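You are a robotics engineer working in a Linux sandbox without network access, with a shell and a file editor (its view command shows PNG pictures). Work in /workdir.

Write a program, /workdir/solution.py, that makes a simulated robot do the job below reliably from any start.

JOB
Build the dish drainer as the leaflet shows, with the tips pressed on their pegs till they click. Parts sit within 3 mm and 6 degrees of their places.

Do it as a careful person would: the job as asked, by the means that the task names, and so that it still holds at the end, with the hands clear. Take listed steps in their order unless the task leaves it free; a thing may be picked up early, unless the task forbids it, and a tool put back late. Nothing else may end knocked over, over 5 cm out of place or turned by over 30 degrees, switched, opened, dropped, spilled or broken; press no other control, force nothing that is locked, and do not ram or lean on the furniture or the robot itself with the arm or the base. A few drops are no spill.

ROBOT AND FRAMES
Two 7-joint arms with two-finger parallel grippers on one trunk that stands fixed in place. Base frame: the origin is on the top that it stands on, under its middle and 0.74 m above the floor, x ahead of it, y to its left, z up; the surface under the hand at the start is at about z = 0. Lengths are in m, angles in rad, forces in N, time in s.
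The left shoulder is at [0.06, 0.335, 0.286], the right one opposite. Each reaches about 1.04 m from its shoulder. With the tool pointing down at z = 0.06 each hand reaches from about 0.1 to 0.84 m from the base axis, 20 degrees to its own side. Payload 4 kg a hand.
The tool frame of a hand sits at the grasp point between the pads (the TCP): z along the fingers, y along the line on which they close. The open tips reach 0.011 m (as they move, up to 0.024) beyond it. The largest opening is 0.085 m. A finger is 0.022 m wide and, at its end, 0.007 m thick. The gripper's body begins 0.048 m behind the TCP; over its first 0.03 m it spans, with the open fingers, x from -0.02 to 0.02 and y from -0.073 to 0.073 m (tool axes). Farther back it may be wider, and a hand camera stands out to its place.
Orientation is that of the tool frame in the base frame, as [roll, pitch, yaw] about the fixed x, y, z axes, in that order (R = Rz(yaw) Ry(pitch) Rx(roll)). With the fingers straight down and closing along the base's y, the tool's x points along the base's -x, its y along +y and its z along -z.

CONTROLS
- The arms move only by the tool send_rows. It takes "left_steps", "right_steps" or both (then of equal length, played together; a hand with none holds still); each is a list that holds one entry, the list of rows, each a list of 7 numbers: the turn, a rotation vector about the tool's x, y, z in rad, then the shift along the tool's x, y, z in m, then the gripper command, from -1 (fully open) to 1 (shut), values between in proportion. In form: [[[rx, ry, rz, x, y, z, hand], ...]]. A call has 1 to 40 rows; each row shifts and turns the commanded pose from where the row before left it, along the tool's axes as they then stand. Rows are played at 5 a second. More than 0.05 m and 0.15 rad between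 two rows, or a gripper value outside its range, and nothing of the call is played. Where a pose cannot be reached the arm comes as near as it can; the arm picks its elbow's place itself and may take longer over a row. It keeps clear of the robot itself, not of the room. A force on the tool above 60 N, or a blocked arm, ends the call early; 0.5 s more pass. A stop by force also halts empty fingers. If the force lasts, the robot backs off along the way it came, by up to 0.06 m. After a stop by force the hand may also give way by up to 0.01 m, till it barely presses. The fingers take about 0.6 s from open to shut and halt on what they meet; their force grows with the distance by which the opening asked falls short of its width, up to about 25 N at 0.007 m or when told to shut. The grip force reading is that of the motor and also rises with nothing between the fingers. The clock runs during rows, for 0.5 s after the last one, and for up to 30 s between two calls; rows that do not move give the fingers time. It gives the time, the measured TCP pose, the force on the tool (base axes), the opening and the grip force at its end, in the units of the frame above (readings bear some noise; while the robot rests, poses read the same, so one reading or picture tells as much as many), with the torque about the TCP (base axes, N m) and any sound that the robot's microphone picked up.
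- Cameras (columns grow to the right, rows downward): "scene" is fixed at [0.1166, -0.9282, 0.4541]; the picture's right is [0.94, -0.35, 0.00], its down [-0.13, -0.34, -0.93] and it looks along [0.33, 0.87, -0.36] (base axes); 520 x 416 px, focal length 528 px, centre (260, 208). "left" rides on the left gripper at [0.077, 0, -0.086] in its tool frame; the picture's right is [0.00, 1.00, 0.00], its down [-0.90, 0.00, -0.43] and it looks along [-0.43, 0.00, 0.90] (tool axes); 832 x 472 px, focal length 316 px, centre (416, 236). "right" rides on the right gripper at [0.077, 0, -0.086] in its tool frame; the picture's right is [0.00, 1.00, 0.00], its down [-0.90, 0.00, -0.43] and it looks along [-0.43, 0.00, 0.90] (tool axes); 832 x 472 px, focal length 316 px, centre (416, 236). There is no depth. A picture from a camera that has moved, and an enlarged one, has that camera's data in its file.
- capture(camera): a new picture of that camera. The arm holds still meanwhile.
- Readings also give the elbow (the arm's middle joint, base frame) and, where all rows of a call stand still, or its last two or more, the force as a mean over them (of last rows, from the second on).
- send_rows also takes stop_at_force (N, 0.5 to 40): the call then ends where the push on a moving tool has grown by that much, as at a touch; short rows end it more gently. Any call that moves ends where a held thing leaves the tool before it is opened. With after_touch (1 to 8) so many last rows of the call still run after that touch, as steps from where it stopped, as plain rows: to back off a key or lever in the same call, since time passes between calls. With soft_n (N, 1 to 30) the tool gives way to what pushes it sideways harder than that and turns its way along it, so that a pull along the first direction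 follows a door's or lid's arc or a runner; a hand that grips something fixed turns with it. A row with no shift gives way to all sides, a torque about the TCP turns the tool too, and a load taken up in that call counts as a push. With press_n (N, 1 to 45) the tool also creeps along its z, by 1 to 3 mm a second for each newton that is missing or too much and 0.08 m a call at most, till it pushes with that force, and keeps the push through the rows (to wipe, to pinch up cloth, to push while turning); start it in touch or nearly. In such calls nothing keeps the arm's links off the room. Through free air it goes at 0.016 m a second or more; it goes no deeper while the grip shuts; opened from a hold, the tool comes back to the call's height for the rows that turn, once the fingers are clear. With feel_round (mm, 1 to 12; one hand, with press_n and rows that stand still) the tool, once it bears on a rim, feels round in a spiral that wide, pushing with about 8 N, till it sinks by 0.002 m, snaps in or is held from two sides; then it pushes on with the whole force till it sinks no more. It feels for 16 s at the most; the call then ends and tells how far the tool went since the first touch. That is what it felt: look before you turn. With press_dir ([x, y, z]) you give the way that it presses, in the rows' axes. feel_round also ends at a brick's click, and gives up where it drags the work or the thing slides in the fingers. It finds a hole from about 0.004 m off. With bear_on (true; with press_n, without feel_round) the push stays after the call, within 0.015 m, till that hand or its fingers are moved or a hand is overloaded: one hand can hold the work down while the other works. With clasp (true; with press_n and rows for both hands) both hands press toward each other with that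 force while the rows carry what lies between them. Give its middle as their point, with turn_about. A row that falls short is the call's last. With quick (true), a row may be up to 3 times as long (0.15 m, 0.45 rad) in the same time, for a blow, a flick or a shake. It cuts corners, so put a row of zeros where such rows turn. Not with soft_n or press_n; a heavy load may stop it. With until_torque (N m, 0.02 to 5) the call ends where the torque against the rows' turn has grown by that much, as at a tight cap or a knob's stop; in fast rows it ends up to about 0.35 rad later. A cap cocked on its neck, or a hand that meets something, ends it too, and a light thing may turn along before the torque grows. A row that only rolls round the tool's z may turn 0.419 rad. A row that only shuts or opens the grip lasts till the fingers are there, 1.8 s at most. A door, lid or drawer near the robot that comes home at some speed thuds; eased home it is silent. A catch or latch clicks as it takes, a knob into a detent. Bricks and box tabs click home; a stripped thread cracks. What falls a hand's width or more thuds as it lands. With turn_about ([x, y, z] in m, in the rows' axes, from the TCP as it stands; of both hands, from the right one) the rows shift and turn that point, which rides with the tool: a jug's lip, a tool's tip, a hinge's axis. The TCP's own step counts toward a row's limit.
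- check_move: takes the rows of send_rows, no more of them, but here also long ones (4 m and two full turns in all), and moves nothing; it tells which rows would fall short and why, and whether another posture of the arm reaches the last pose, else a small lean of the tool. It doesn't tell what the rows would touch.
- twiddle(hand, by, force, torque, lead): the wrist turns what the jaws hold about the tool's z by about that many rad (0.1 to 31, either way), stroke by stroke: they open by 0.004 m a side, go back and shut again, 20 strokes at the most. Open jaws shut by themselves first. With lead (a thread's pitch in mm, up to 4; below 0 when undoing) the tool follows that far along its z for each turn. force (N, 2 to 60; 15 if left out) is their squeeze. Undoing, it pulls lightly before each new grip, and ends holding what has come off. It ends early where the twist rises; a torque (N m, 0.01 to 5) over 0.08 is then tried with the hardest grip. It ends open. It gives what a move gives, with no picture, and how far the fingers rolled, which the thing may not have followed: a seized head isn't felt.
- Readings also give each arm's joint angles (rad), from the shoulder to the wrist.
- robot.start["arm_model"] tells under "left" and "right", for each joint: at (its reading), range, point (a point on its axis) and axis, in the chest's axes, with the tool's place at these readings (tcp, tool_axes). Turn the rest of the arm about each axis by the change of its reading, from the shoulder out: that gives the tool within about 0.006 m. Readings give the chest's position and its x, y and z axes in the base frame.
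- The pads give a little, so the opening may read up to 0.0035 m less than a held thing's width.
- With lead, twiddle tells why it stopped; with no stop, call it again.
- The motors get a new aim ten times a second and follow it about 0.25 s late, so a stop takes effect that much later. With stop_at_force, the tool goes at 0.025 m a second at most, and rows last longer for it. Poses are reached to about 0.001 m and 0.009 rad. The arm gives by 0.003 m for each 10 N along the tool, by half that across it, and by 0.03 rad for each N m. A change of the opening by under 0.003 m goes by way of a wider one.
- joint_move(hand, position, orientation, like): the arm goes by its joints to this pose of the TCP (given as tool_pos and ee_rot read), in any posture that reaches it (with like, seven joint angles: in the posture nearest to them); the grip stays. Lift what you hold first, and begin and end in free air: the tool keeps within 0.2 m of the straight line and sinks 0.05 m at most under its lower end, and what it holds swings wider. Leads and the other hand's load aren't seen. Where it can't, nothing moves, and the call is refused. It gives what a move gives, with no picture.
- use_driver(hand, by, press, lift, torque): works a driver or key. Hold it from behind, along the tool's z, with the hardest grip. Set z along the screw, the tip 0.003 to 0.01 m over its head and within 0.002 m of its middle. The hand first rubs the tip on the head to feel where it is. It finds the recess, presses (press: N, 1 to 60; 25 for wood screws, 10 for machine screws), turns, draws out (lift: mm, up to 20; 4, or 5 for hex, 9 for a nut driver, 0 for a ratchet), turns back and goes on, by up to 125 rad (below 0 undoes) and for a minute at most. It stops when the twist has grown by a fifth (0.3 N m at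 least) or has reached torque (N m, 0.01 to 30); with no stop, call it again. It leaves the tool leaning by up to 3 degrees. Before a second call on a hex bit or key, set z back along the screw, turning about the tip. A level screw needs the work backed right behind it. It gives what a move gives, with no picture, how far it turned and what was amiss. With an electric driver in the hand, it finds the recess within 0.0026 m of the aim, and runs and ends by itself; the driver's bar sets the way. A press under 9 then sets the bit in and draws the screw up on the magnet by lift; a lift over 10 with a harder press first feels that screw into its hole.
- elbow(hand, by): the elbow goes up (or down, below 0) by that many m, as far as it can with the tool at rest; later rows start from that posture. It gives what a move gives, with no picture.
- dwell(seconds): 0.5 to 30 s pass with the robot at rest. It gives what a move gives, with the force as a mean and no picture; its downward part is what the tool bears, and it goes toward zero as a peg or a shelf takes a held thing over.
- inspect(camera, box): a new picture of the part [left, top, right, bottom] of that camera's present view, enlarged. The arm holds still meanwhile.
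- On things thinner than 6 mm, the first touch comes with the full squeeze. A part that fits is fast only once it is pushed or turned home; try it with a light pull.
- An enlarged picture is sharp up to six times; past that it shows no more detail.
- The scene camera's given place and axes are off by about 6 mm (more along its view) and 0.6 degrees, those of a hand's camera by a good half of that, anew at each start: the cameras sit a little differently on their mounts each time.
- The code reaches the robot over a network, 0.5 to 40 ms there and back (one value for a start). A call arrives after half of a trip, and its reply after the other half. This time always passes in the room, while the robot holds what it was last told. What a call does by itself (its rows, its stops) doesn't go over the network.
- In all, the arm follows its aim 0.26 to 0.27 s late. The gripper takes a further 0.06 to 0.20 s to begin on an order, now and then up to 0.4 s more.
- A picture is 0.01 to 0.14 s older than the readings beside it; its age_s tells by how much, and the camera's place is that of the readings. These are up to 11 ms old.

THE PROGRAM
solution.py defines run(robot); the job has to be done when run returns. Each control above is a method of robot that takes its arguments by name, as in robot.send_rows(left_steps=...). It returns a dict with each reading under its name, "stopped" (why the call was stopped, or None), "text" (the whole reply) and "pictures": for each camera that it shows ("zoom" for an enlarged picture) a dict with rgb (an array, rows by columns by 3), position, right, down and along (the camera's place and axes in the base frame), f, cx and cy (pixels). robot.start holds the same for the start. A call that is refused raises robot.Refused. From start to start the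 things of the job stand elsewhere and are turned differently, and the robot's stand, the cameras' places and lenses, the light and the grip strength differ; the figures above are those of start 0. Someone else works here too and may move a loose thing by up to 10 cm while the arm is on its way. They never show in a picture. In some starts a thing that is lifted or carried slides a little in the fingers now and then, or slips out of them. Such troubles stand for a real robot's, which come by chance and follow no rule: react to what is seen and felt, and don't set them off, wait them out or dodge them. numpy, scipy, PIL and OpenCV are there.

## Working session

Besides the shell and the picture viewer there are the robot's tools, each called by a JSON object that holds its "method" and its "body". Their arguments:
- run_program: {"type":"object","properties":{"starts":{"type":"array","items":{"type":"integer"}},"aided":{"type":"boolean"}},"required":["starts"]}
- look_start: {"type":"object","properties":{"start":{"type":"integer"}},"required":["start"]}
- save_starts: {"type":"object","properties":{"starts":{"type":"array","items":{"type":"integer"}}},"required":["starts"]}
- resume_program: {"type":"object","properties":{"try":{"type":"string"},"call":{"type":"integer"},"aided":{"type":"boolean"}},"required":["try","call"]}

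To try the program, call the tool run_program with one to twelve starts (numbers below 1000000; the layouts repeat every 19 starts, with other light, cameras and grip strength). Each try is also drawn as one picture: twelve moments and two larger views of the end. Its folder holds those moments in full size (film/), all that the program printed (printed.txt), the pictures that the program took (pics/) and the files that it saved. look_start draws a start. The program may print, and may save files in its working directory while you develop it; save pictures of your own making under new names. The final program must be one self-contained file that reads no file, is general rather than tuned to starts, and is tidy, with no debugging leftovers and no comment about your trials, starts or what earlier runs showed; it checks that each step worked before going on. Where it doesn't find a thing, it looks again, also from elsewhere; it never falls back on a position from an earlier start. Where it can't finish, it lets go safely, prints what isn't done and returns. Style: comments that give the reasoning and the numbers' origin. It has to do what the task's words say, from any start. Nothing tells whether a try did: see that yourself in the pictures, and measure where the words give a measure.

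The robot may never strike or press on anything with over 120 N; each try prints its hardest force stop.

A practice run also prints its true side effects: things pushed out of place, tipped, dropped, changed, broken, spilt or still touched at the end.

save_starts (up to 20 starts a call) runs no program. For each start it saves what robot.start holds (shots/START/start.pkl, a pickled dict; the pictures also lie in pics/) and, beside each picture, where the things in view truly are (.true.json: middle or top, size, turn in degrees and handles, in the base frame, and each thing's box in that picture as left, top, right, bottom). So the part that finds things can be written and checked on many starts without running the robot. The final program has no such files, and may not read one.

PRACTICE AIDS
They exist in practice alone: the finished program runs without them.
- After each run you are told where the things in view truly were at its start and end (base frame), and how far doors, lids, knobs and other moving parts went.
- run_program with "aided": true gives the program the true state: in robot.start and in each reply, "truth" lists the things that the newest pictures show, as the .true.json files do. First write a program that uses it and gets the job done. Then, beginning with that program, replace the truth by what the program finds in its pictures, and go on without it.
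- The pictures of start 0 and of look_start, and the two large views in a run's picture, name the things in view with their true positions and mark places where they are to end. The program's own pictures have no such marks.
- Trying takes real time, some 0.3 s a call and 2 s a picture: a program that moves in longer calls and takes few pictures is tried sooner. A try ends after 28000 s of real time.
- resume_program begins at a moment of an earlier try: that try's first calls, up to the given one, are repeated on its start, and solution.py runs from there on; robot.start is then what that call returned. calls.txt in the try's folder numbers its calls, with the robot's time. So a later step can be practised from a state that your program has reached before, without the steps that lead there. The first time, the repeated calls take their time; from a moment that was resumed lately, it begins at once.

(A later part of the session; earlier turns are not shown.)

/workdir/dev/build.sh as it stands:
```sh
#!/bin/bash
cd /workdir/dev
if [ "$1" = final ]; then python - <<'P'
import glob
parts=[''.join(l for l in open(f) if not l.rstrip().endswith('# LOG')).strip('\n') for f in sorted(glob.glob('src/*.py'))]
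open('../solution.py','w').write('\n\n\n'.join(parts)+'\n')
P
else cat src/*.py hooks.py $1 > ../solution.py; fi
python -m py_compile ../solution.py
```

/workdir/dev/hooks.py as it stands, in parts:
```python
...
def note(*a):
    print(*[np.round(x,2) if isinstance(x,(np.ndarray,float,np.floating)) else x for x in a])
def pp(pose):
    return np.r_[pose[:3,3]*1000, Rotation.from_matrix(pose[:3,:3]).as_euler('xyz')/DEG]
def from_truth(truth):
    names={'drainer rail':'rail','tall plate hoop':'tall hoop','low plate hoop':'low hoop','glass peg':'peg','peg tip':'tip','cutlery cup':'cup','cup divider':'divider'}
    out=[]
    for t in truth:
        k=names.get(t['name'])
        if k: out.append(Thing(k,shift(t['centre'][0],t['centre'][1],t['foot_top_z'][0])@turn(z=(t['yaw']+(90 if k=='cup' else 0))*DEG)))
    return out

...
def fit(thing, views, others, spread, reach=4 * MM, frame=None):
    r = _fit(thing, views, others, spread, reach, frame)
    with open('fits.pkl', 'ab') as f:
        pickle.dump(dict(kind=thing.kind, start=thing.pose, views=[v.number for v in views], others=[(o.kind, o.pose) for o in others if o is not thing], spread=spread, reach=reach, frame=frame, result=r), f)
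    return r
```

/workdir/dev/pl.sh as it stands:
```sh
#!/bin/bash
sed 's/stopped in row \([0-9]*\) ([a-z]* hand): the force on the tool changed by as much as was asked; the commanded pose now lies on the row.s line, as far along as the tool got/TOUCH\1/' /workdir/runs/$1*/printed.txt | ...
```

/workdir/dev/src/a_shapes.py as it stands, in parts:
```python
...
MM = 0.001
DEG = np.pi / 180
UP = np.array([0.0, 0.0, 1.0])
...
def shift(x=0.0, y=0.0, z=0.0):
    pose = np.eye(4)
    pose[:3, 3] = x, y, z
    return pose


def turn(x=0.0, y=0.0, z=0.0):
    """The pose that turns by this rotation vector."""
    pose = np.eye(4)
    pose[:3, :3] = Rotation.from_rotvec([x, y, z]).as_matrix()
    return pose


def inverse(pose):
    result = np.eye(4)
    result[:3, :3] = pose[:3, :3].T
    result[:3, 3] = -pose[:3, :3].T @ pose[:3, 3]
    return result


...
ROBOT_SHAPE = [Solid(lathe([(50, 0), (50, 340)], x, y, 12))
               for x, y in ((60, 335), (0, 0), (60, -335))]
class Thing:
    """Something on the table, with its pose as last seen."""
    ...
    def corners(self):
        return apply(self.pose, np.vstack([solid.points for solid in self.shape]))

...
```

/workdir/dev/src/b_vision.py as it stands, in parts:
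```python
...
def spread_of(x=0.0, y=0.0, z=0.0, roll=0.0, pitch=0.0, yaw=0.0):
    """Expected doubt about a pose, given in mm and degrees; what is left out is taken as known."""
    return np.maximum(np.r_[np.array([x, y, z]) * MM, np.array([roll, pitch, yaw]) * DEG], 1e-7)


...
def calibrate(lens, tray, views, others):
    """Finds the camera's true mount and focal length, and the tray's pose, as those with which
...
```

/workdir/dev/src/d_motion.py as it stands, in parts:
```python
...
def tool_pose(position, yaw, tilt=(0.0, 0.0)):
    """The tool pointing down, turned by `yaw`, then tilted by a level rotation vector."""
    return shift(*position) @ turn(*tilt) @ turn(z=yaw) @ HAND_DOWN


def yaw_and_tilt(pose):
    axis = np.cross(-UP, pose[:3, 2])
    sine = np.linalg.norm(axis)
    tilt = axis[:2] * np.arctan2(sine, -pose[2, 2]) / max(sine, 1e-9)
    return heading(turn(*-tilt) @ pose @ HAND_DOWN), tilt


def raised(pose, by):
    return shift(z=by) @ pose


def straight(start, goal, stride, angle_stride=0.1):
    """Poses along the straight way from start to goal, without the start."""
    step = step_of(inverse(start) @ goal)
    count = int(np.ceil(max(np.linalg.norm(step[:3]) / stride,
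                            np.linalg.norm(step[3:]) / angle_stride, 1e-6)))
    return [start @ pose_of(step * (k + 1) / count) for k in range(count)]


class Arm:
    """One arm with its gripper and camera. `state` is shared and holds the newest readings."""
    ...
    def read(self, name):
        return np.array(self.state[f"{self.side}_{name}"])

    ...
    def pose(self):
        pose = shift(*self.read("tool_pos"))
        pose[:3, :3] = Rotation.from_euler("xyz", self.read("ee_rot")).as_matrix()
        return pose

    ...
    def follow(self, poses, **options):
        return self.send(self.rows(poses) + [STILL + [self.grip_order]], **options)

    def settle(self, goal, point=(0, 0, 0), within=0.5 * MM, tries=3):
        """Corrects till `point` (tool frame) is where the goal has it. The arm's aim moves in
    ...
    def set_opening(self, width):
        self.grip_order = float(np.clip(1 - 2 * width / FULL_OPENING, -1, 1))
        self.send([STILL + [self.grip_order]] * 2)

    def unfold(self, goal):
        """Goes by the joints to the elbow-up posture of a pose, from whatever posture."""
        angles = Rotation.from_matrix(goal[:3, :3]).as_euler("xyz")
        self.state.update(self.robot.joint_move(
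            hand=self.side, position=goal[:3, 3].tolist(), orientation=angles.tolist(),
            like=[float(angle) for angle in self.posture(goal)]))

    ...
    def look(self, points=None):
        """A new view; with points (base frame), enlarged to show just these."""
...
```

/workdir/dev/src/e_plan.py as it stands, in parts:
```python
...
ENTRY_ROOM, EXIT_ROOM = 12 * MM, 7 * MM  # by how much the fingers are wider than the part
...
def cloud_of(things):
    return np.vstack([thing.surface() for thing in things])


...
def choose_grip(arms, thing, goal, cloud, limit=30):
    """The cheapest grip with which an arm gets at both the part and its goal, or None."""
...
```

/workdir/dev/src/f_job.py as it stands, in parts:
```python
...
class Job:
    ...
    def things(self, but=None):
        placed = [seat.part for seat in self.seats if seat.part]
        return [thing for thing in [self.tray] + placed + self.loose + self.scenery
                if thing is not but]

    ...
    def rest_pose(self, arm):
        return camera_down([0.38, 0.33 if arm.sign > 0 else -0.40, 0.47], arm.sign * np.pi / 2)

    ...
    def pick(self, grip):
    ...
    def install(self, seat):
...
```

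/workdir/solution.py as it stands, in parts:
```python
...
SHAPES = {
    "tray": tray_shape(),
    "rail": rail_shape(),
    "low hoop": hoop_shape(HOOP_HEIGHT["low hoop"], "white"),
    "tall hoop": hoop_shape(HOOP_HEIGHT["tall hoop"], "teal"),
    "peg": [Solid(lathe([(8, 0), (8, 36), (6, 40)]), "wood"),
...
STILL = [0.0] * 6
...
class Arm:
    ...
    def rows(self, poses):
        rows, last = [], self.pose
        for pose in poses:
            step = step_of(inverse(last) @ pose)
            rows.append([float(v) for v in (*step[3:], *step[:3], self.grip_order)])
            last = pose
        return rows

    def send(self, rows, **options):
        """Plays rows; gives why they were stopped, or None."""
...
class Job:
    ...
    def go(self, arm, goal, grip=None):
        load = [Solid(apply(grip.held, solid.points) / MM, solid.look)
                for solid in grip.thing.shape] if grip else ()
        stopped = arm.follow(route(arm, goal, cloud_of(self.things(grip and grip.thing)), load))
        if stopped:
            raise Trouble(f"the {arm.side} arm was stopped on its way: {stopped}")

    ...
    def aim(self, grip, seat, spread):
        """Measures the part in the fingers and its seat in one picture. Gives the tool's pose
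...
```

View /workdir/tmp/a.png

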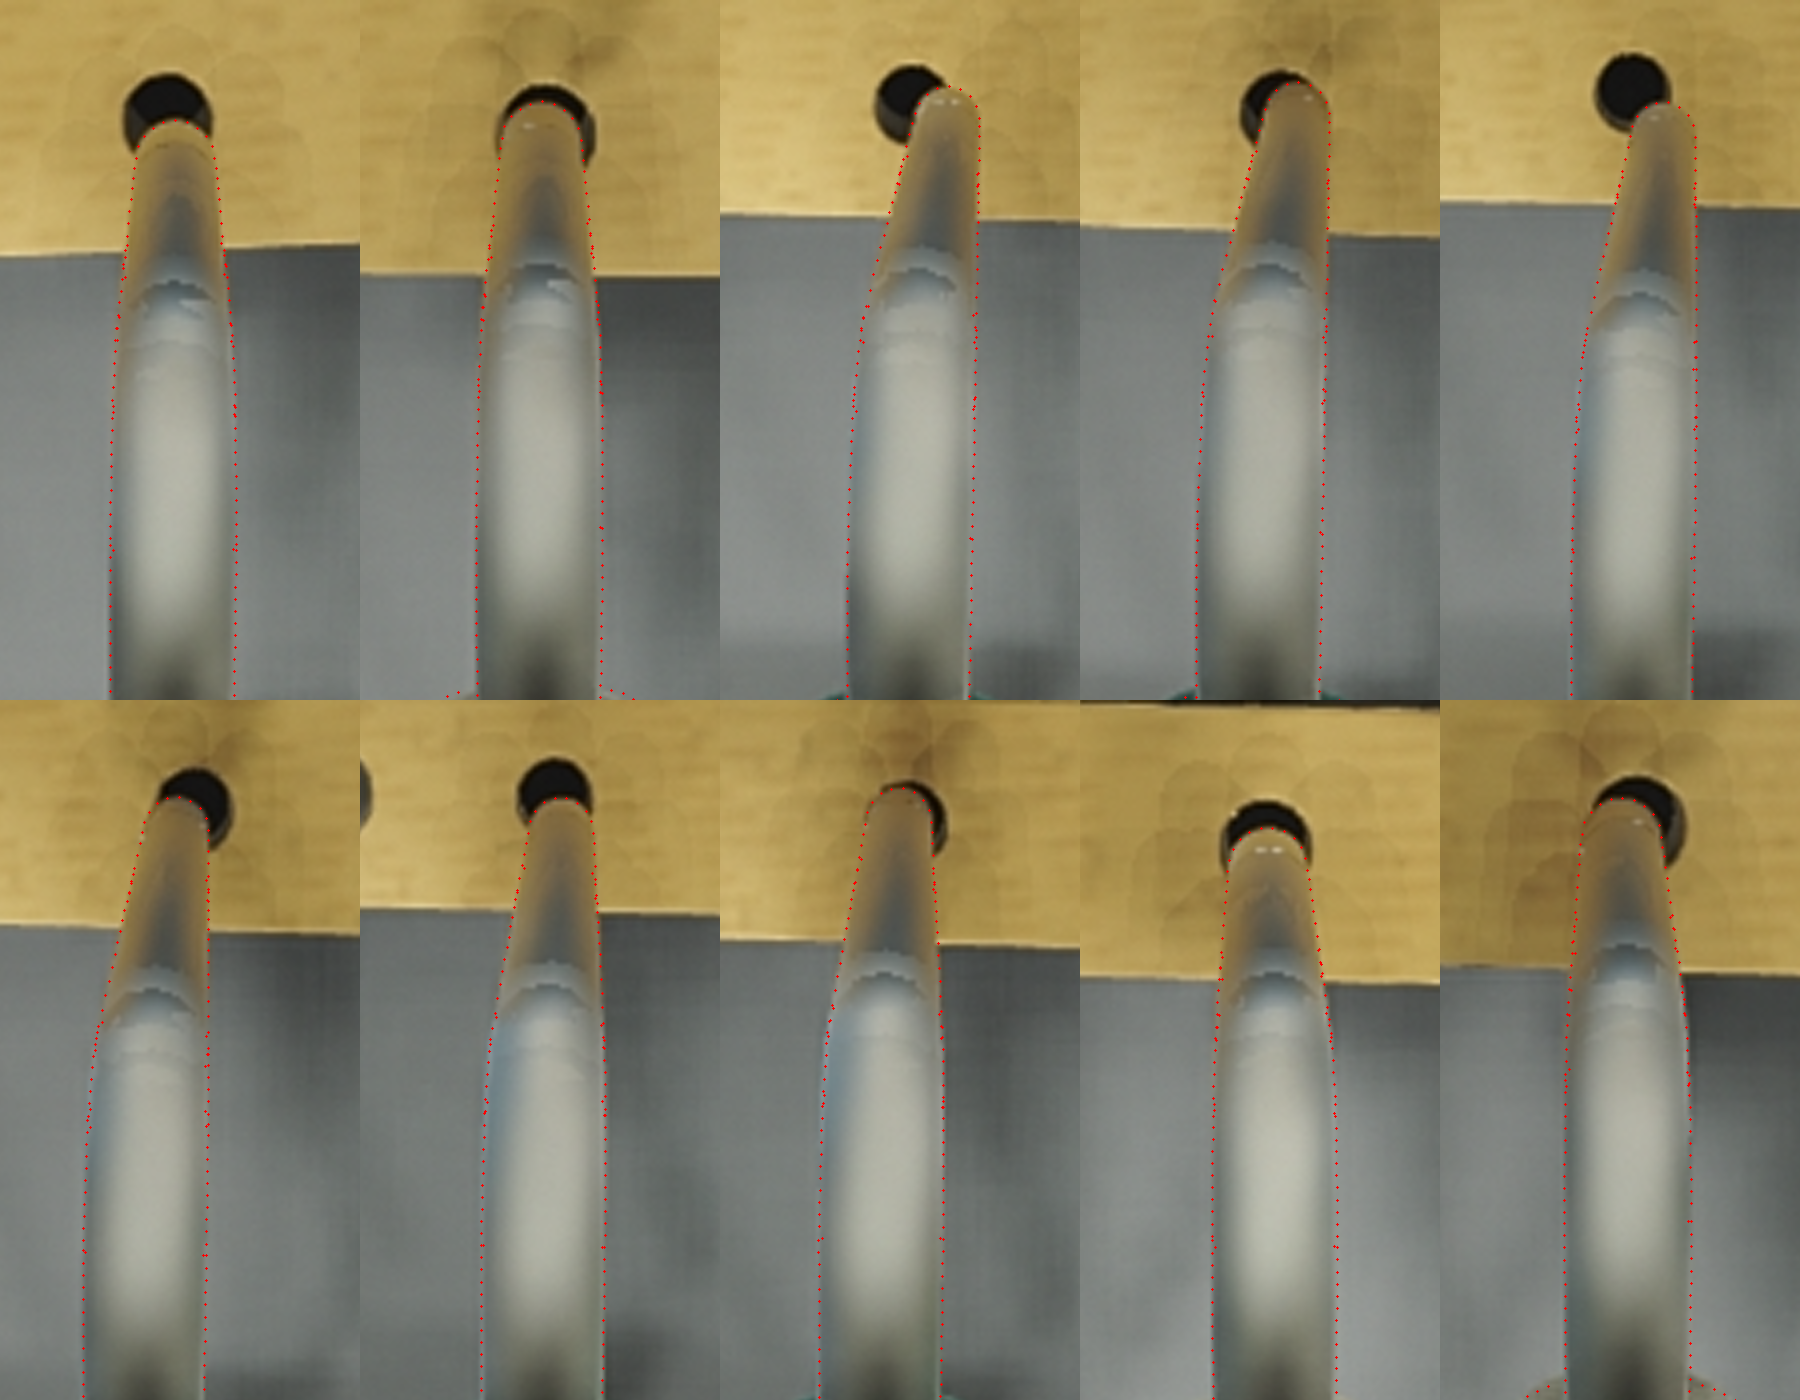

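```bash
cd /workdir/dev; cat > ../tmp/exp1.py <<'E'
def setup(robot, sides=('right','left')):
    job = Job(robot)
    job.loose = from_truth(robot.start['truth'])
    job.tray = Thing("tray", shift(0.4144, 0.0303) @ turn(z=-90 * DEG))
    job.scenery = [Thing("leaflet", shift(0.57, 0.03)), Thing("hoop holder", shift(0.389, 0.364) @ turn(z=-83 * DEG)),
                   Thing("peg holder", shift(0.409, -0.229) @ turn(z=93 * DEG)), Thing("robot", np.eye(4), ROBOT_SHAPE)]
    for arm in job.arms:
        arm.follow(straight(arm.pose, raised(arm.pose, 0.40 - arm.pose[2, 3]), 0.04))
    for arm in sorted(job.arms, key=lambda arm: -abs(arm.pose[1, 3])):
        arm.unfold(job.rest_pose(arm))
    job.arms = job.arms[1:]
    job.arms[0].look()
    job.calibrate(job.arms[0])
    return job
def scan(job, seat, offsets):
    grips = [choose_grip(job.arms, thing, seat.pose(job.tray), cloud_of(job.things(thing))) for thing in job.loose if thing.kind == seat.kind]
    grip = min((grip for grip in grips if grip), key=lambda grip: grip.cost)
    job.pick(grip); arm=grip.arm
    job.go(arm, raised(grip.place, seat.depth + 0.018), grip)
    goal = job.aim(grip, seat, spread_of(2, 0.7, 1, .7, 2, 0.7))
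    foot = grip.held[:3, 3]
    arm.settle(raised(goal, seat.depth + 0.003), foot)
    goal = job.aim(grip, seat, spread_of(1, 0.5, 0.5, 1, 1, 0.3))
    home = goal @ grip.held
    for dx,dy in offsets:
        g = home @ shift(dx*MM,dy*MM,seat.depth+0.002) @ inverse(grip.held)
        arm.settle(g, foot, within=0.6*MM)
        a = pp(inverse(home) @ arm.pose @ grip.held)
        t = arm.feel([0,0,-0.015 if seat.kind=='divider' else -0.007], 2, 1.2*MM)
        b = pp(inverse(home) @ arm.pose @ grip.held)
        note('PROBE', dx, dy, a[[0,1,2,5]], '->', b, bool(t), arm.read('force'), arm.read('wrist_torque'))
        arm.follow(straight(arm.pose, raised(arm.pose, g[2,3]-arm.pose[2,3]), 0.005))
    goal = job.aim(grip, seat, spread_of(1, 0.5, 0.5, 1, 1, 0.3))
    arm.settle(raised(goal, seat.depth + 0.003), foot)
    t = arm.feel([0,0,-seat.depth-0.006], 4, 2*MM)
    note('FINAL', pp(inverse(home) @ arm.pose @ grip.held), job.state['text'])
    arm.set_opening(grip.width + EXIT_ROOM)
    arm.follow(straight(arm.pose, raised(arm.pose, 0.07), 0.015))
    thing=grip.thing; thing.pose=home
    view = arm.look(thing.corners())
    thing.pose, share, length = fit(thing, [view], job.things(), spread_of(1, 1, .2, 0, 0, 1))
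    note('placed', pp(inverse(home)@thing.pose), share)
    job.loose.remove(thing); seat.part=thing
def run(robot):
    job = setup(robot)
    seats = {s.name: s for s in job.seats}
    job.install(seats['peg 1'])
    feel = Arm.feel
    def loud(self, *a, **k):
        r = feel(self, *a, **k); print('TEXT', {k:v for k,v in self.state.items() if not k.startswith(('left','right','chest','arm_model','pictures','truth','text'))}, self.state['text'][:330].replace('\n',' | ')); return r
    Arm.feel = loud
    job.install(seats['tip 1'])
    arm = job.arms[0]; tip = seats['tip 1'].part
    arm.set_opening(0)
    g = tool_pose(tip.pose[:3,3] + UP*(0.020+0.0214+0.005), yaw_and_tilt(arm.pose)[0])
    arm.settle(g)
    for f in (5,15,25,35):
        arm.feel([0,0,-0.02], f, 2*MM); note('PRESS', f, (arm.pose-g)[:3,3]*1000, arm.read('force'))
    arm.follow(straight(arm.pose, raised(arm.pose, 0.05), 0.015))
    note([t for t in job.state['truth'] if 'tip' in t['name']])
    Arm.feel = feel
    offs=[(0,0),(1,0),(2,0),(-1,0),(-2,0),(0,1),(0,2),(0,-1),(0,-2)]
    scan(job, seats['cup'], offs)
    scan(job, seats['divider 1'], offs)
    job.go(arm, job.rest_pose(arm))
E
./build.sh ../tmp/exp1.py
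```

```text
(no output)
```

{"method": "run_program", "body": {"starts": [0], "aided": true}}

```text
start 0: the program ran to its end; ended at 249 s after 165 calls; force stops 0; side effects: none; picture: runs/011_start0/film.png
truly, at the start (base frame, m): drainer rail middle [0.187, 0.247, 0.011], turned 71.0 degrees; drainer rail middle [0.166, -0.017, 0.011], turned -125.0 degrees; tall plate hoop middle [0.43, 0.369, 0.064], turned -83.0 degrees; tall plate hoop middle [0.389, 0.364, 0.064], turned -83.0 degrees; tall plate hoop middle [0.472, 0.374, 0.064], turned -83.0 degrees; low plate hoop middle [0.346, 0.358, 0.046], turned -83.0 degrees; low plate hoop middle [0.304, 0.353, 0.046], turned -83.0 degrees; glass peg middle [0.32, -0.233, 0.058], turned 93.0 degrees; glass peg middle [0.364, -0.231, 0.058], turned 93.0 degrees; glass peg middle [0.409, -0.229, 0.058], turned 93.0 degrees; cutlery cup middle [0.508, -0.365, 0.04], turned -109.0 degrees; cup divider middle [0.455, -0.227, 0.054], turned -87.0 degrees; cup divider middle [0.499, -0.224, 0.054], turned -87.0 degrees; peg tip middle [0.17, -0.348, 0.01], turned 57.0 degrees; peg tip middle [0.224, -0.186, 0.01], turned 172.0 degrees; peg tip middle [0.362, -0.365, 0.01], turned 87.0 degrees
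truly, at the end (base frame, m): drainer rail middle [0.187, 0.247, 0.011], turned 71.0 degrees; drainer rail middle [0.166, -0.017, 0.011], turned -125.0 degrees; tall plate hoop middle [0.43, 0.369, 0.064], turned -83.0 degrees; tall plate hoop middle [0.389, 0.364, 0.064], turned -83.0 degrees; tall plate hoop middle [0.472, 0.374, 0.064], turned -83.0 degrees; low plate hoop middle [0.346, 0.358, 0.046], turned -83.0 degrees; low plate hoop middle [0.304, 0.353, 0.046], turned -83.0 degrees; glass peg middle [0.322, -0.232, 0.058], turned 93.0 degrees; glass peg middle [0.477, -0.046, 0.058], turned 106.0 degrees; glass peg middle [0.411, -0.228, 0.058], turned 93.0 degrees; cutlery cup middle [0.41, -0.104, 0.056], turned -87.0 degrees; cup divider middle [0.455, -0.226, 0.054], turned -87.0 degrees; cup divider middle [0.435, -0.087, 0.127], turned -90.0 degrees; peg tip middle [0.17, -0.348, 0.01], turned 57.0 degrees; peg tip middle [0.224, -0.186, 0.01], turned 172.0 degrees; peg tip middle [0.477, -0.046, 0.105], turned 120.0 degrees
 [-0.4 -0.2 -0.2] [-0.01  0.01 -0.01]
   settle [ 1.12 -0.67 -0.48]
   settle [-0.08 -0.47  0.52]
PROBE 2 0 [ 1.54  0.09 77.98 -0.21] -> [ 0.96  0.3  77.08 -0.07 -0.19 -0.21] True [0.7 0.9 0.5] [ 0.04 -0.01  0.04]
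   settle [0.17 2.93 0.12]
   settle [-0.03 -0.57  0.22]
PROBE -1 0 [-1.56  0.04 78.28 -0.21] -> [-1.25 -0.17 76.48 -0.07 -0.19 -0.21] True [-0.2  0.3 -0.3] [0.03 0.02 0.01]
   settle [-0.45  1.43 -0.48]
   settle [ 0.25 -0.27  0.92]
PROBE -2 0 [-2.27 -0.25 77.58 -0.21] -> [-2.74  0.06 76.08 -0.07 -0.19 -0.21] True [-0.5 -0.2  0.1] [ 0.06 -0.03 -0.05]
   settle [ 1.19 -2.55 -0.88]
   settle [0.09 0.15 0.82]
PROBE 0 1 [ 0.15  0.92 77.68 -0.21] -> [-0.65  1.03 74.28 -0.07 -0.31 -0.21] True [1.  0.5 1.4] [-0.02 -0.01  0.  ]
   settle [-0.01 -0.24  0.12]
PROBE 0 2 [-0.23  2.02 78.38 -0.21] -> [-0.05  1.02 74.18 -0.07 -0.31 -0.21] True [0.3 1.  1.3] [ 0.02 -0.05 -0.01]
   settle [-2.11 -0.48 -0.38]
   settle [-0.21  0.52 -0.08]
PROBE 0 -1 [ 0.52 -0.79 78.58 -0.21] -> [ 0.24 -0.79 76.88 -0.07 -0.19 -0.21] True [0.1 0.4 0.8] [ 0.04 -0.01 -0.01]
   settle [-1.31  0.4   0.62]
   settle [-0.01 -0.1  -0.48]
PROBE 0 -2 [-0.1  -1.98 78.98 -0.21] -> [-0.7  -1.97 76.78 -0.07 -0.31 -0.21] True [-0.4 -0.5  0.3] [ 0.04 -0.06 -0.04]
  held [ 0.08  0.1  -0.02  0.5  -0.06 -0.  ] 0.74 0.14 24
  base cup [-0.22 -2.17  0.    0.    0.    0.13] 0.12 0.96
  off [-2.22 -2.63 77.8  -0.65 -0.29 -0.34]
   settle [-1.01 -0.16  0.69]
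   settle [ 0.49  0.14 -0.61]
FINAL [ 1.06 -0.85 77.42  0.25  0.38  0.3 ] clock: 240.8
left_tool_pos: [0.3804, 0.3628, 0.3594]
left_ee_rot: [-3.14, -0.445, -1.572]
left_force: [-0.5, 0.7, -0.2]
left_wrist_torque: [0.02, 0.0, 0.01]
left_opening: 0.0853
left_grip_force: 0.1
left_joint angles: [-0.691, 0.136, -0.241, 1.644, -0.367, 1.566, 2.059]
left_elbow: [0.0967, 0.371, 0.7002]
right_tool_pos: [0.434, -0.1087, 0.178]
right_ee_rot: [3.136, -0.011, 1.592]
right_force: [-0.1, 0.9, 0.9]
right_wrist_torque: [0.07, -0.01, 0.0]
right_opening: 0.004
right_grip_force: 20.8
right_joint angles: [0.208, 0.475, -0.457, 1.745, 0.241, 0.969, 0.836]
right_elbow: [0.2461, -0.2957, 0.6579]
right joints allow a turn about the tool's z of: [5.236, -3.142]
chest position: [-0.0001, -0.0002, 0.2857]
chest axes: [[1.0, 0.0, 0.0], [0.0, 1.0, 0.0], [0.0, 0.0, 1.0]]
stopped in row 4 (right hand): the force on the tool changed by as much as was asked; the commanded pose now lies on the row's line, as far along as the tool got
placed [-0.1   0.54 -0.   -0.   -0.   -0.42] 0.37
```

```bash
cd /workdir; dev/pl.sh 011 700 | grep -v "settle" | sed -n '14,200p'
```

```text
 lowered TOUCH3 [ 0.01 0.32 -0.42] [-0.1 -0.8 0.5] 
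 held [ 0.07 -0.03 0.33 0.26 -0.45 -0. ] 0.93 0.08 9
 base tray [ 0.31 0.04 -0. -0. 0. -0.04] 0.81 0.39
 off [ 0.53 0.35 -0.86 0.26 0.51 0.27]
 placed [ 0.66 0.1 -0.44 0.11 -0.11 0. ] 1.0 0.08
 truth (np.float64(0.0014488698976349483), [0.477, -0.046, 0.058], 0, [0.008, 0.108])
tip 1 right cost 0.25 [ 362. -365. 26.43 180. 0. 87. ] [ 476.3 -45.21 120.53 -180. -0. 120.53] 4.6
 pre-pick [ 362. -365. 0. 0. 0. 87.] [ 361.64 -365.19 -0.06 0. 0. 87. ] 0.98 0.07
TEXT {'stopped': None, 'clock': 84.6, 'stopped in row 11 (right hand)': "the force on the tool changed by as much as was asked; the commanded pose now lies on the row's line, as far along as the tool got", 'stopped in row 3 (right hand)': "the force on the tool changed by as much as was asked; the commanded pose now lies on the row's line, as far along as the tool got"} clock: 84.6 | left_tool_pos: [0.3804, 0.3628, 0.3594] | left_ee_rot: [-3.14, -0.445, -1.572] | left_force: [-0.5, 1.2, -0.6] | left_wrist_torque: [0.01, -0.01, 0.01] | left_opening: 0.0853 | left_grip_force: 0.2 | left_joint angles: [-0.691, 0.136, -0.243, 1.644, -0.367, 1.566, 2.059] | left_elbow: [0.0967, 0.371, 0.7002] | r
 down None [-0.14 0.89 -0.07] [ 0.4 -0.4 0.2]
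 closed 21.0 24.7 [0.4 0.4 0.7] [-0.14 0.89 -0.17]
 lifted None 21.0 [ 0. 1.1 -0.7]
 held [-0.54 -0.49 0.33 -0.25 -0.7 0. ] 0.75 0.06 12
 base peg [-0.12 -0.11 0. 0. 0. -0. ] 1.0 0.08
 off [-2.86 -2. 32.05 -0.42 0.41 -0.02]
 held [-0.05 -0.04 0.06 -0.44 -0.15 -0. ] 0.76 0.06 13
 base peg [ 0.16 0.1 -0. 0. 0. -0. ] 1.0 0.06
 off [ 0.72 0.04 18.2 -0.16 0.49 -0.04]
TEXT {'stopped': "TOUCH7", 'clock': 98.3, 'stopped in row 11 (right hand)': "the force on the tool changed by as much as was asked; the commanded pose now lies on the row's line, as far along as the tool got", 'stopped in row 3 (right hand)': "the force on the tool changed by as much as was asked; the commanded pose now lies on the row's line, as far along as the tool got", 'stopped in row 7 (right hand)': "the force on the tool changed by as much as was asked; the commanded pose now lies on the row's line, as far along as the tool got"} clock: 98.3 | left_tool_pos: [0.3804, 0.3628, 0.3594] | left_ee_rot: [-3.14, -0.445, -1.572] | left_force: [-0.7, 0.3, -0.3] | left_wrist_torque: [0.0, 0.0,
 lowered TOUCH7 [ 0.04 -0.65 5.34] [-0.6 0. -0.3] 
TEXT {'stopped': "TOUCH5", 'clock': 100.2, 'stopped in row 11 (right hand)': "the force on the tool changed by as much as was asked; the commanded pose now lies on the row's line, as far along as the tool got", 'stopped in row 3 (right hand)': "the force on the tool changed by as much as was asked; the commanded pose now lies on the row's line, as far along as the tool got", 'stopped in row 7 (right hand)': "the force on the tool changed by as much as was asked; the commanded pose now lies on the row's line, as far along as the tool got", 'heard': 'snap', 'stopped in row 5 (right hand)': "the force on the tool changed by as much as was asked; the commanded pose now lies on the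 row's line, as
 lowered TOUCH5 [ 0.32 -0.25 -0.67] [-0.9 0.6 0.5] 
TEXT {'stopped': None, 'clock': 101.3, 'stopped in row 11 (right hand)': "the force on the tool changed by as much as was asked; the commanded pose now lies on the row's line, as far along as the tool got", 'stopped in row 3 (right hand)': "the force on the tool changed by as much as was asked; the commanded pose now lies on the row's line, as far along as the tool got", 'stopped in row 7 (right hand)': "the force on the tool changed by as much as was asked; the commanded pose now lies on the row's line, as far along as the tool got", 'heard': 'snap', 'stopped in row 5 (right hand)': "the force on the tool changed by as much as was asked; the commanded pose now lies on the row's line, as far
 lowered None [ 1.87 0.89 -1.06] [ 0. -0.1 11.6] 
TEXT {'stopped': None, 'clock': 102.5, 'stopped in row 11 (right hand)': "the force on the tool changed by as much as was asked; the commanded pose now lies on the row's line, as far along as the tool got", 'stopped in row 3 (right hand)': "the force on the tool changed by as much as was asked; the commanded pose now lies on the row's line, as far along as the tool got", 'stopped in row 7 (right hand)': "the force on the tool changed by as much as was asked; the commanded pose now lies on the row's line, as far along as the tool got", 'heard': 'snap', 'stopped in row 5 (right hand)': "the force on the tool changed by as much as was asked; the commanded pose now lies on the row's line, as far
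 lowered None [ 2.47 1.32 -5.07] [-0.5 -0.9 15.7] 
 held [-0.51 0.08 -3.4 0.09 0.08 -0. ] 0.73 0.07 14
 base peg [ 0.81 0.63 -0. 0. -0. -0. ] 0.41 0.05
 off [-0.35 -1.91 -1.92 -0.45 -0.42 0.03]
 placed [-0.52 1.31 0.52 -1.15 -0.01 -0. ] 0.94 0.08
 truth (np.float64(0.003619489077428366), [0.477, -0.046, 0.105], 2, [0.094, 0.116])
TEXT {'stopped': "TOUCH4", 'clock': 112.1, 'stopped in row 11 (right hand)': "the force on the tool changed by as much as was asked; the commanded pose now lies on the row's line, as far along as the tool got", 'stopped in row 3 (right hand)': "the force on the tool changed by as much as was asked; the commanded pose now lies on the row's line, as far along as the tool got", 'stopped in row 7 (right hand)': "the force on the tool changed by as much as was asked; the commanded pose now lies on the row's line, as far along as the tool got", 'heard': 'snap', 'stopped in row 5 (right hand)': "the force on the tool changed by as much as was asked; the commanded pose now lies on the row's line, as
PRESS 5 [ 0.32 0.71 -1.49] [-0.3 0.4 1. ]
TEXT {'stopped': "TOUCH7", 'clock': 114.0, 'stopped in row 11 (right hand)': "the force on the tool changed by as much as was asked; the commanded pose now lies on the row's line, as far along as the tool got", 'stopped in row 3 (right hand)': "the force on the tool changed by as much as was asked; the commanded pose now lies on the row's line, as far along as the tool got", 'stopped in row 7 (right hand)': "the force on the tool changed by as much as was asked; the commanded pose now lies on the row's line, as far along as the tool got", 'heard': 'snap', 'stopped in row 5 (right hand)': "the force on the tool changed by as much as was asked; the commanded pose now lies on the row's line, as
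PRESS 15 [ 1.72 0.71 -1.19] [1. 0.4 1.6]
TEXT {'stopped': "TOUCH9", 'clock': 116.3, 'stopped in row 11 (right hand)': "the force on the tool changed by as much as was asked; the commanded pose now lies on the row's line, as far along as the tool got", 'stopped in row 3 (right hand)': "the force on the tool changed by as much as was asked; the commanded pose now lies on the row's line, as far along as the tool got", 'stopped in row 7 (right hand)': "the force on the tool changed by as much as was asked; the commanded pose now lies on the row's line, as far along as the tool got", 'heard': 'snap', 'stopped in row 5 (right hand)': "the force on the tool changed by as much as was asked; the commanded pose now lies on the row's line, as
PRESS 25 [ 3.72 2.81 -1.29] [ 0.2 -1.3 3.4]
TEXT {'stopped': None, 'clock': 119.1, 'stopped in row 11 (right hand)': "the force on the tool changed by as much as was asked; the commanded pose now lies on the row's line, as far along as the tool got", 'stopped in row 3 (right hand)': "the force on the tool changed by as much as was asked; the commanded pose now lies on the row's line, as far along as the tool got", 'stopped in row 7 (right hand)': "the force on the tool changed by as much as was asked; the commanded pose now lies on the row's line, as far along as the tool got", 'heard': 'snap', 'stopped in row 5 (right hand)': "the force on the tool changed by as much as was asked; the commanded pose now lies on the row's line, as far
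PRESS 35 [ 7.92 5.71 -2.19] [-0.2 -0.6 31.4]
[{'name': 'peg tip', 'centre': [0.17, -0.348, 0.01], 'size': [0.021, 0.021, 0.02], 'yaw': 57.0, 'tilt': 0, 'foot_top_z': [0.0, 0.021]}, {'name': 'peg tip', 'centre': [0.224, -0.186, 0.01], 'size': [0.021, 0.021, 0.02], 'yaw': 172.0, 'tilt': 0, 'foot_top_z': [0.0, 0.021]}, {'name': 'peg tip', 'centre': [0.477, -0.046, 0.105], 'size': [0.021, 0.021, 0.02], 'yaw': 120.0, 'tilt': 2, 'foot_top_z': [0.094, 0.116]}]
 pre-pick [ 508. -365. 0. 0. 0. -19.] [ 506.75 -364.65 -0.15 0. 0. -19.13] 0.98 0.76
 down None [-1.14 0.46 0.16] [-0.2 1.1 -0.3]
 closed 2.4 20.2 [0.5 0.9 0. ] [-1.14 0.56 0.06]
 lifted None 2.4 [-0.9 -0.1 -1.1]
 held [ 0.38 -0.54 -0.14 -0.21 0.12 -0.18] 0.88 0.6 17
 base tray [-1.05 -0.05 0. -0. 0. 0.12] 0.66 0.11
 off [ 2.7 1.13 29.06 0.02 0.13 -0.34]
 held [ 0.01 -0. 0. 0.07 0.02 0.03] 0.87 0.6 18
 base tray [-0.16 0.09 -0. 0. -0. -0.01] 0.8 0.18
 off [-1.19 -0.28 15.31 0.12 0.11 -0.35]
PROBE 0 0 [-0.12 0.19 13.12 -0.39] -> [ 0.08 -0.11 5.92 0.07 0.03 -0.39] False [ 1.2 0.5 -1.4] [ 0.01 -0.03 -0.05]
PROBE 1 0 [ 1.08 -0.42 13.42 -0.39] -> [ 1.38 -0.42 11.32 0.07 0.03 -0.39] True [ 1.3 0.4 -0.6] [ 0. -0.02 0.03]
PROBE 2 0 [ 2.08 0.48 13.12 -0.39] -> [ 2.86 0.48 11.72 0.07 -0.02 -0.39] True [ 0.6 -0.5 -0.2] [-0.02 -0.04 0.02]
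PROBE -1 0 [-0.94 0.39 13.82 -0.39] -> [-0.67 0.39 11.42 0.07 0.15 -0.39] True [-0.3 0.6 -0.2] [-0.04 0.03 0.03]
PROBE -2 0 [-2.74 0.1 13.92 -0.39] -> [-2.7 0.2 11.22 0.07 0.09 -0.39] True [0.4 0.1 0.3] [ 0. 0.07 -0.01]
PROBE 0 1 [-0.43 1.31 13.62 0.12] -> [ 0.25 1.7 11.32 0.07 -0.02 0.12] True [-0.2 -0.1 0.2] [-0.01 -0.05 -0.02]
PROBE 0 2 [-0.23 1.7 13.42 0.12] -> [-0.58 1.71 11.52 0.07 -0.02 0.18] True [-0.3 -1.5 0.3] [ 0.05 0.01 -0.01]
PROBE 0 -1 [ 0.13 -1.1 13.32 0.12] -> [-0.17 -1.2 11.62 0.07 -0.02 0.12] True [-0.1 0.5 -0.7] [-0.05 0.02 0.02]
PROBE 0 -2 [ 0.56 -1.5 13.12 0.12] -> [ 0.63 -1.4 11.52 0.07 -0.02 0.12] True [-1.2 0.8 0.3] [-0.03 -0.05 -0.03]
 held [-0.04 -0.05 0.02 0.03 0.03 0.05] 0.88 0.59 19
 base tray [ 0.11 0.24 0. -0. 0. -0.03] 0.78 0.18
 off [-0.3 -1.94 13.77 0.09 0.08 0.13]
FINAL [-0.01 -0.41 11.61 0.1 -0. 0.07] clock: 181.4
left_tool_pos: [0.3804, 0.3628, 0.3594]
left_ee_rot: [-3.14, -0.445, -1.572]
left_force: [0.2, -0.3, -0.9]
left_wrist_torque: [-0.01, -0.02, 0.0]
left_opening: 0.0853
left_grip_force: 0.1
left_joint angles: [-0.691, 0.136, -0.241, 1.644, -0.367, 1.566, 2.059]
left_elbow: [0.0967, 0.371, 0.7002]
right_tool_pos: [0.4123, -0.1296, 0.0976]
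right_ee_rot: [-3.138, 0.003, 0.004]
right_force: [0.5, -0.5, 0.7]
right_wrist_torque: [0.0, 0.01, -0.01]
right_opening: 0.0024
right_grip_force: 20.2
right_joint angles: [0.478, 0.518, -0.045, 1.944, 0.03, 0.681, -0.536]
right_elbow: [0.2486, -0.24, 0.6512]
right joints allow a turn about the tool's z of: [3.665, -4.712]
chest position: [-0.0001, -0.0002, 0.2857]
chest axes: [[1.0, 0.0, 0.0], [0.0, 1.0, 0.0], [0.0, 0.0, 1.0]]
TOUCH3
placed [-1.15 0.12 0.01 0. -0. 0.44] 0.15
 pre-pick [ 499. -224. 8. 0. 0. -87.] [ 496.3 -224.12 7.98 -1.76 -0.01 -87.54] 0.97 0.12
 down None [ 0.45 -1.01 -0.46] [ 0.6 0.1 -0.6]
 closed 4.0 21.0 [ 0. -0.8 -0.1] [ 0.35 -1.01 -0.56]
 lifted None 4.0 [ 1. -0.2 -0.4]
 held [-0.24 -0.7 0.05 0.1 -0.47 0.06] 0.83 0.13 22
 base cup [-0.06 0.58 0. -0. 0. 0.08] 0.15 0.87
 off [-1.32 -1.5 93.7 -0.21 -0.55 -0.12]
 held [ 0.33 -0.14 -0.01 -0.52 0.28 -0.03] 0.73 0.14 23
 base cup [ 0.6 -1.9 0. 0. 0. 0.1] 0.11 0.87
 off [-2.86 1.69 79.31 1.23 -0.17 -0.29]
PROBE 0 0 [ 0.83 0.72 78.02 0.42] -> [ 0.44 1.21 77.22 -0.76 0.5 0.36] True [0.3 0.9 0. ] [ 0.01 -0.01 0.01]
PROBE 1 0 [ 0.63 -0.19 78.38 -0.21] -> [ 0.53 -0.59 76.88 -0.07 -0.31 -0.21] True [-0.4 -0.2 -0.2] [-0.01 0.01 -0.01]
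PROBE 2 0 [ 1.54 0.09 77.98 -0.21] -> [ 0.96 0.3 77.08 -0.07 -0.19 -0.21] True [0.7 0.9 0.5] [ 0.04 -0.01 0.04]
PROBE -1 0 [-1.56 0.04 78.28 -0.21] -> [-1.25 -0.17 76.48 -0.07 -0.19 -0.21] True [-0.2 0.3 -0.3] [0.03 0.02 0.01]
PROBE -2 0 [-2.27 -0.25 77.58 -0.21] -> [-2.74 0.06 76.08 -0.07 -0.19 -0.21] True [-0.5 -0.2 0.1] [ 0.06 -0.03 -0.05]
PROBE 0 1 [ 0.15 0.92 77.68 -0.21] -> [-0.65 1.03 74.28 -0.07 -0.31 -0.21] True [1. 0.5 1.4] [-0.02 -0.01 0. ]
PROBE 0 2 [-0.23 2.02 78.38 -0.21] -> [-0.05 1.02 74.18 -0.07 -0.31 -0.21] True [0.3 1. 1.3] [ 0.02 -0.05 -0.01]
PROBE 0 -1 [ 0.52 -0.79 78.58 -0.21] -> [ 0.24 -0.79 76.88 -0.07 -0.19 -0.21] True [0.1 0.4 0.8] [ 0.04 -0.01 -0.01]
PROBE 0 -2 [-0.1 -1.98 78.98 -0.21] -> [-0.7 -1.97 76.78 -0.07 -0.31 -0.21] True [-0.4 -0.5 0.3] [ 0.04 -0.06 -0.04]
 held [ 0.08 0.1 -0.02 0.5 -0.06 -0. ] 0.74 0.14 24
 base cup [-0.22 -2.17 0. 0. 0. 0.13] 0.12 0.96
 off [-2.22 -2.63 77.8 -0.65 -0.29 -0.34]
FINAL [ 1.06 -0.85 77.42 0.25 0.38 0.3 ] clock: 240.8
left_tool_pos: [0.3804, 0.3628, 0.3594]
left_ee_rot: [-3.14, -0.445, -1.572]
left_force: [-0.5, 0.7, -0.2]
left_wrist_torque: [0.02, 0.0, 0.01]
left_opening: 0.0853
left_grip_force: 0.1
left_joint angles: [-0.691, 0.136, -0.241, 1.644, -0.367, 1.566, 2.059]
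left_elbow: [0.0967, 0.371, 0.7002]
right_tool_pos: [0.434, -0.1087, 0.178]
right_ee_rot: [3.136, -0.011, 1.592]
right_force: [-0.1, 0.9, 0.9]
right_wrist_torque: [0.07, -0.01, 0.0]
right_opening: 0.004
right_grip_force: 20.8
right_joint angles: [0.208, 0.475, -0.457, 1.745, 0.241, 0.969, 0.836]
right_elbow: [0.2461, -0.2957, 0.6579]
right joints allow a turn about the tool's z of: [5.236, -3.142]
chest position: [-0.0001, -0.0002, 0.2857]
chest axes: [[1.0, 0.0, 0.0], [0.0, 1.0, 0.0], [0.0, 0.0, 1.0]]
TOUCH4
placed [-0.1 0.54 -0. -0. -0. -0.42] 0.37
```

```bash
cd /workdir/dev; cat >> hooks.py <<'E'

import base64, zlib, io
class Counting:
    def __init__(self, robot, n=0): self._r = robot; self.calls = n; self.start = robot.start; self.Refused = robot.Refused
    def __getattr__(self, name):
        f = getattr(self._r, name)
        def g(*a, **k):
            self.calls += 1
            return f(*a, **k)
        return g
class _P(pickle.Pickler):
    def persistent_id(self, o):
        if isinstance(o, Counting): return ('robot',)
        if isinstance(o, list):
            for k, v in SHAPES.items():
                if o is v: return ('shape', k)
        if isinstance(o, type) and globals().get(o.__name__) is o and o.__name__ in ('Job','Arm','Lens','Thing','Seat','Solid','Grip','View'): return ('class', o.__name__)
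        if isinstance(o, np.ndarray) and o.ndim == 3 and o.size > 100000: return ('image', o.shape)
def checkpoint(robot, obj, name=''):
    b = io.BytesIO(); _P(b).dump(obj)
    open(f'ck{robot.calls:04d}.bin', 'wb').write(zlib.compress(b.getvalue()))
    print('CHECKPOINT', robot.calls, name)
def restore(robot, text):
    class U(pickle.Unpickler):
        def persistent_load(self, p):
            return robot if p[0] == 'robot' else SHAPES[p[1]] if p[0] == 'shape' else globals()[p[1]] if p[0] == 'class' else np.zeros(p[1], np.uint8)
    return U(io.BytesIO(zlib.decompress(base64.b64decode(text)))).load()
E
cat > ck.sh <<'E'
#!/bin/bash
# ck.sh RUN CALL : appends the checkpoint to solution.py
f=$(ls /workdir/runs/$1*/ck$(printf %04d $2).bin)
echo "CK_CALL=$2" >> /workdir/solution.py
echo "CK='$(base64 -w0 $f)'" >> /workdir/solution.py
E
chmod +x ck.sh
sed -n '1,/return job/p' ../tmp/exp1.py > ../tmp/setup.py
cat ../tmp/setup.py - > ../tmp/exp2.py <<'E'
def short(t): return ' | '.join(l for l in t.split('\n') if not l.startswith(('left','right','chest','clock')))[:260]
def hover(job, seat):
    grips = [choose_grip(job.arms, thing, seat.pose(job.tray), cloud_of(job.things(thing))) for thing in job.loose if thing.kind == seat.kind]
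    grip = min((grip for grip in grips if grip), key=lambda grip: grip.cost)
    job.pick(grip); arm=grip.arm
    job.go(arm, raised(grip.place, seat.depth + 0.018), grip)
    goal = job.aim(grip, seat, spread_of(2, 0.7, 1, .7, 2, 0.7))
    arm.settle(raised(goal, seat.depth + 0.003), grip.held[:3, 3])
    return grip
def trial(job, grip, seat, dx, dy, method):
    arm=grip.arm
    goal = job.aim(grip, seat, spread_of(1, 0.5, 0.5, 1, 3, 0.3))
    home = goal @ grip.held; foot = grip.held[:3, 3]
    g = home @ shift(dx*MM,dy*MM,seat.depth+0.0015) @ inverse(grip.held)
    arm.settle(g, foot, within=0.6*MM)
    a = pp(inverse(home) @ arm.pose @ grip.held); t0=job.state['clock']
    if method[0]=='round':
        arm.send([STILL+[1]]*2, press_n=method[1], feel_round=3)
    else:
        ts=np.sqrt(np.linspace(0.02,1,38)); pts=np.c_[np.cos(ts*2*np.pi*2.5),np.sin(ts*2*np.pi*2.5)]*ts[:,None]*2.5*MM
        p=arm.pose
        arm.send([STILL+[1]]*2+arm.rows([shift(x,y)@p for x,y in pts]), press_n=method[1], **({'soft_n':method[2]} if method[2] else {}))
    note('TRIAL', method, a[[0,1,2,5]], '->', pp(inverse(home) @ arm.pose @ grip.held), arm.read('force'), job.state['clock']-t0, short(job.state['text']))
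    arm.follow(straight(arm.pose, raised(arm.pose, g[2,3]+0.003-arm.pose[2,3]), 0.005))
def run(robot):
    robot=Counting(robot)
    job = setup(robot)
    seats = {s.name: s for s in job.seats}
    seat=seats['cup']
    grip=hover(job, seat)
    checkpoint(robot,(job,grip))
    for m in (('round',3),('round',8),('spiral',2,0),('spiral',2,2)):
        for dx,dy in ((1.3,0),(0,-1.3),(-1.2,1.2)):
            trial(job,grip,seat,dx,dy,m)
E
./build.sh ../tmp/exp2.py
```

```text
(no output)
```

{"method": "run_program", "body": {"starts": [0], "aided": true}}

```text
start 0: the program ran to its end; ended at 217 s after 84 calls; force stops 0; side effects: dd cup is still touched; picture: runs/012_start0/film.png
truly, at the start (base frame, m): drainer rail middle [0.187, 0.247, 0.011], turned 71.0 degrees; drainer rail middle [0.166, -0.017, 0.011], turned -125.0 degrees; tall plate hoop middle [0.43, 0.369, 0.064], turned -83.0 degrees; tall plate hoop middle [0.389, 0.364, 0.064], turned -83.0 degrees; tall plate hoop middle [0.472, 0.374, 0.064], turned -83.0 degrees; low plate hoop middle [0.346, 0.358, 0.046], turned -83.0 degrees; low plate hoop middle [0.304, 0.353, 0.046], turned -83.0 degrees; glass peg middle [0.32, -0.233, 0.058], turned 93.0 degrees; glass peg middle [0.364, -0.231, 0.058], turned 93.0 degrees; glass peg middle [0.409, -0.229, 0.058], turned 93.0 degrees; cutlery cup middle [0.508, -0.365, 0.04], turned -109.0 degrees; cup divider middle [0.455, -0.227, 0.054], turned -87.0 degrees; cup divider middle [0.499, -0.224, 0.054], turned -87.0 degrees; peg tip middle [0.17, -0.348, 0.01], turned 57.0 degrees; peg tip middle [0.224, -0.186, 0.01], turned 172.0 degrees; peg tip middle [0.362, -0.365, 0.01], turned 87.0 degrees
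truly, at the end (base frame, m): drainer rail middle [0.187, 0.247, 0.011], turned 71.0 degrees; drainer rail middle [0.166, -0.017, 0.011], turned -125.0 degrees; tall plate hoop middle [0.43, 0.369, 0.064], turned -83.0 degrees; tall plate hoop middle [0.389, 0.364, 0.064], turned -83.0 degrees; tall plate hoop middle [0.472, 0.374, 0.064], turned -83.0 degrees; low plate hoop middle [0.346, 0.358, 0.046], turned -83.0 degrees; low plate hoop middle [0.304, 0.353, 0.046], turned -83.0 degrees; glass peg middle [0.32, -0.233, 0.058], turned 93.0 degrees; glass peg middle [0.364, -0.231, 0.058], turned 93.0 degrees; glass peg middle [0.409, -0.229, 0.058], turned 93.0 degrees; cutlery cup middle [0.408, -0.109, 0.064], turned -91.0 degrees; cup divider middle [0.455, -0.227, 0.054], turned -87.0 degrees; cup divider middle [0.499, -0.224, 0.054], turned -87.0 degrees; peg tip middle [0.17, -0.348, 0.01], turned 57.0 degrees; peg tip middle [0.224, -0.186, 0.01], turned 172.0 degrees; peg tip middle [0.362, -0.365, 0.01], turned 87.0 degrees
 ] 0.83 0.59 13
  base tray [-0.31  0.22  0.    0.    0.    0.02] 0.86 0.26
  off [-5.3   0.24 16.49  0.54  5.41  0.04]
   settle [-0.52  0.4  -0.89]
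TRIAL ('round', 8) [-0.69  0.8  13.89 -0.12] -> [ 2.88  1.01 -2.07 -0.18 -0.78 -0.06] [ 0.2 -1.  -0.1] 7.5 the right tool went since the first touch: [0.0013, 0.0002, -0.0106] | stopped in row 2 (right hand): it sank and bears again, or is held from two sides; the commanded pose is now the measured one
  held [ 0.02 -0.22 -0.41  0.84 -0.74  0.08] 0.81 0.59 14
  base tray [ 0.19 -0.29  0.   -0.    0.    0.08] 0.87 0.24
  off [ 1.25  2.1  17.66  0.6   0.24 -0.06]
   settle [ 0.62 -0.13 -0.32]
   settle [-0.38  0.37  0.28]
TRIAL ('spiral', 2, 0) [ 1.67 -0.37 12.72 -0.14] -> [ 0.02  0.44  6.02  0.31  0.08 -0.24] [0.8 2.2 0.1] 8.6 
  held [ 0.08  0.16 -0.54 -0.66  0.02 -0.03] 0.86 0.59 15
  base tray [ 0.01  0.13  0.   -0.    0.   -0.06] 0.87 0.23
  off [ 0.05 -1.49 17.39 -0.4   0.22 -0.06]
   settle [0.5  0.23 0.16]
TRIAL ('spiral', 2, 0) [-0.5  -1.53 12.84  0.34] -> [ 0.04 -0.58  5.21  0.12 -0.51  0.07] [ 3.1  1.  -0.2] 8.6 
  held [-0.02  0.04 -0.22 -0.18  0.09  0.01] 0.89 0.59 16
  base tray [-0.26 -0.19  0.   -0.    0.   -0.09] 0.86 0.23
  off [-1.46 -2.49 15.94 -0.28  0.12  0.18]
   settle [-0.55  3.32 -2.71]
   settle [0.05 0.62 0.89]
   settle [ 0.65 -0.58  0.19]
TRIAL ('spiral', 2, 0) [-1.95  1.78 12.71  0.1 ] -> [ 0.04  1.53  3.67 -0.24 -0.43 -0.06] [ 3.5 -0.6  0.3] 8.6 
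  held [ 0.04  0.02 -0.02 -0.13  0.05 -0.01] 0.87 0.59 17
  base tray [-0.68 -0.15  0.   -0.    0.   -0.21] 0.89 0.27
  off [-2.42  1.34 14.92 -0.29  0.03  0.71]
   settle [ 0.51  0.89 -0.53]
   settle [ 0.21 -0.01  0.27]
TRIAL ('spiral', 2, 2) [ 1.09  0.01 12.73  0.09] -> [-0.63  1.24 -0.39  0.04 -0.25 -0.05] [2.8 1.4 1.2] 8.6 
  held [-0.05  0.   -0.04  0.07  0.07  0.03] 0.88 0.59 18
  base tray [-0.71 -0.08  0.   -0.    0.   -0.21] 0.86 0.23
  off [-1.11 -1.05 15.83 -0.17  0.23  0.06]
   settle [ 0.18 -1.03 -2.21]
   settle [ 0.88 -0.03  0.19]
   settle [-0.42  0.47  0.29]
TRIAL ('spiral', 2, 2) [ 0.42 -1.77 12.71 -0.  ] -> [-0.11  0.3  -0.45  0.28 -0.15 -0.31] [2.4 0.3 0.7] 8.5 
  held [ 0.01  0.01  0.03  0.    0.06 -0.05] 0.87 0.59 19
  base tray [-0.58 -0.02  0.   -0.    0.   -0.12] 0.86 0.23
  off [-1.05 -0.98 15.4   0.28  0.01 -0.15]
   settle [-1.18  1.6  -2.01]
   settle [-0.93 -0.1  -0.42]
   settle [ 0.07 -0.4  -0.92]
TRIAL ('spiral', 2, 2) [-1.27  1.6  13.92 -0.2 ] -> [-4.08 -0.07  9.94  0.39  0.82 -0.25] [0.6 0.8 0.5] 8.6
```

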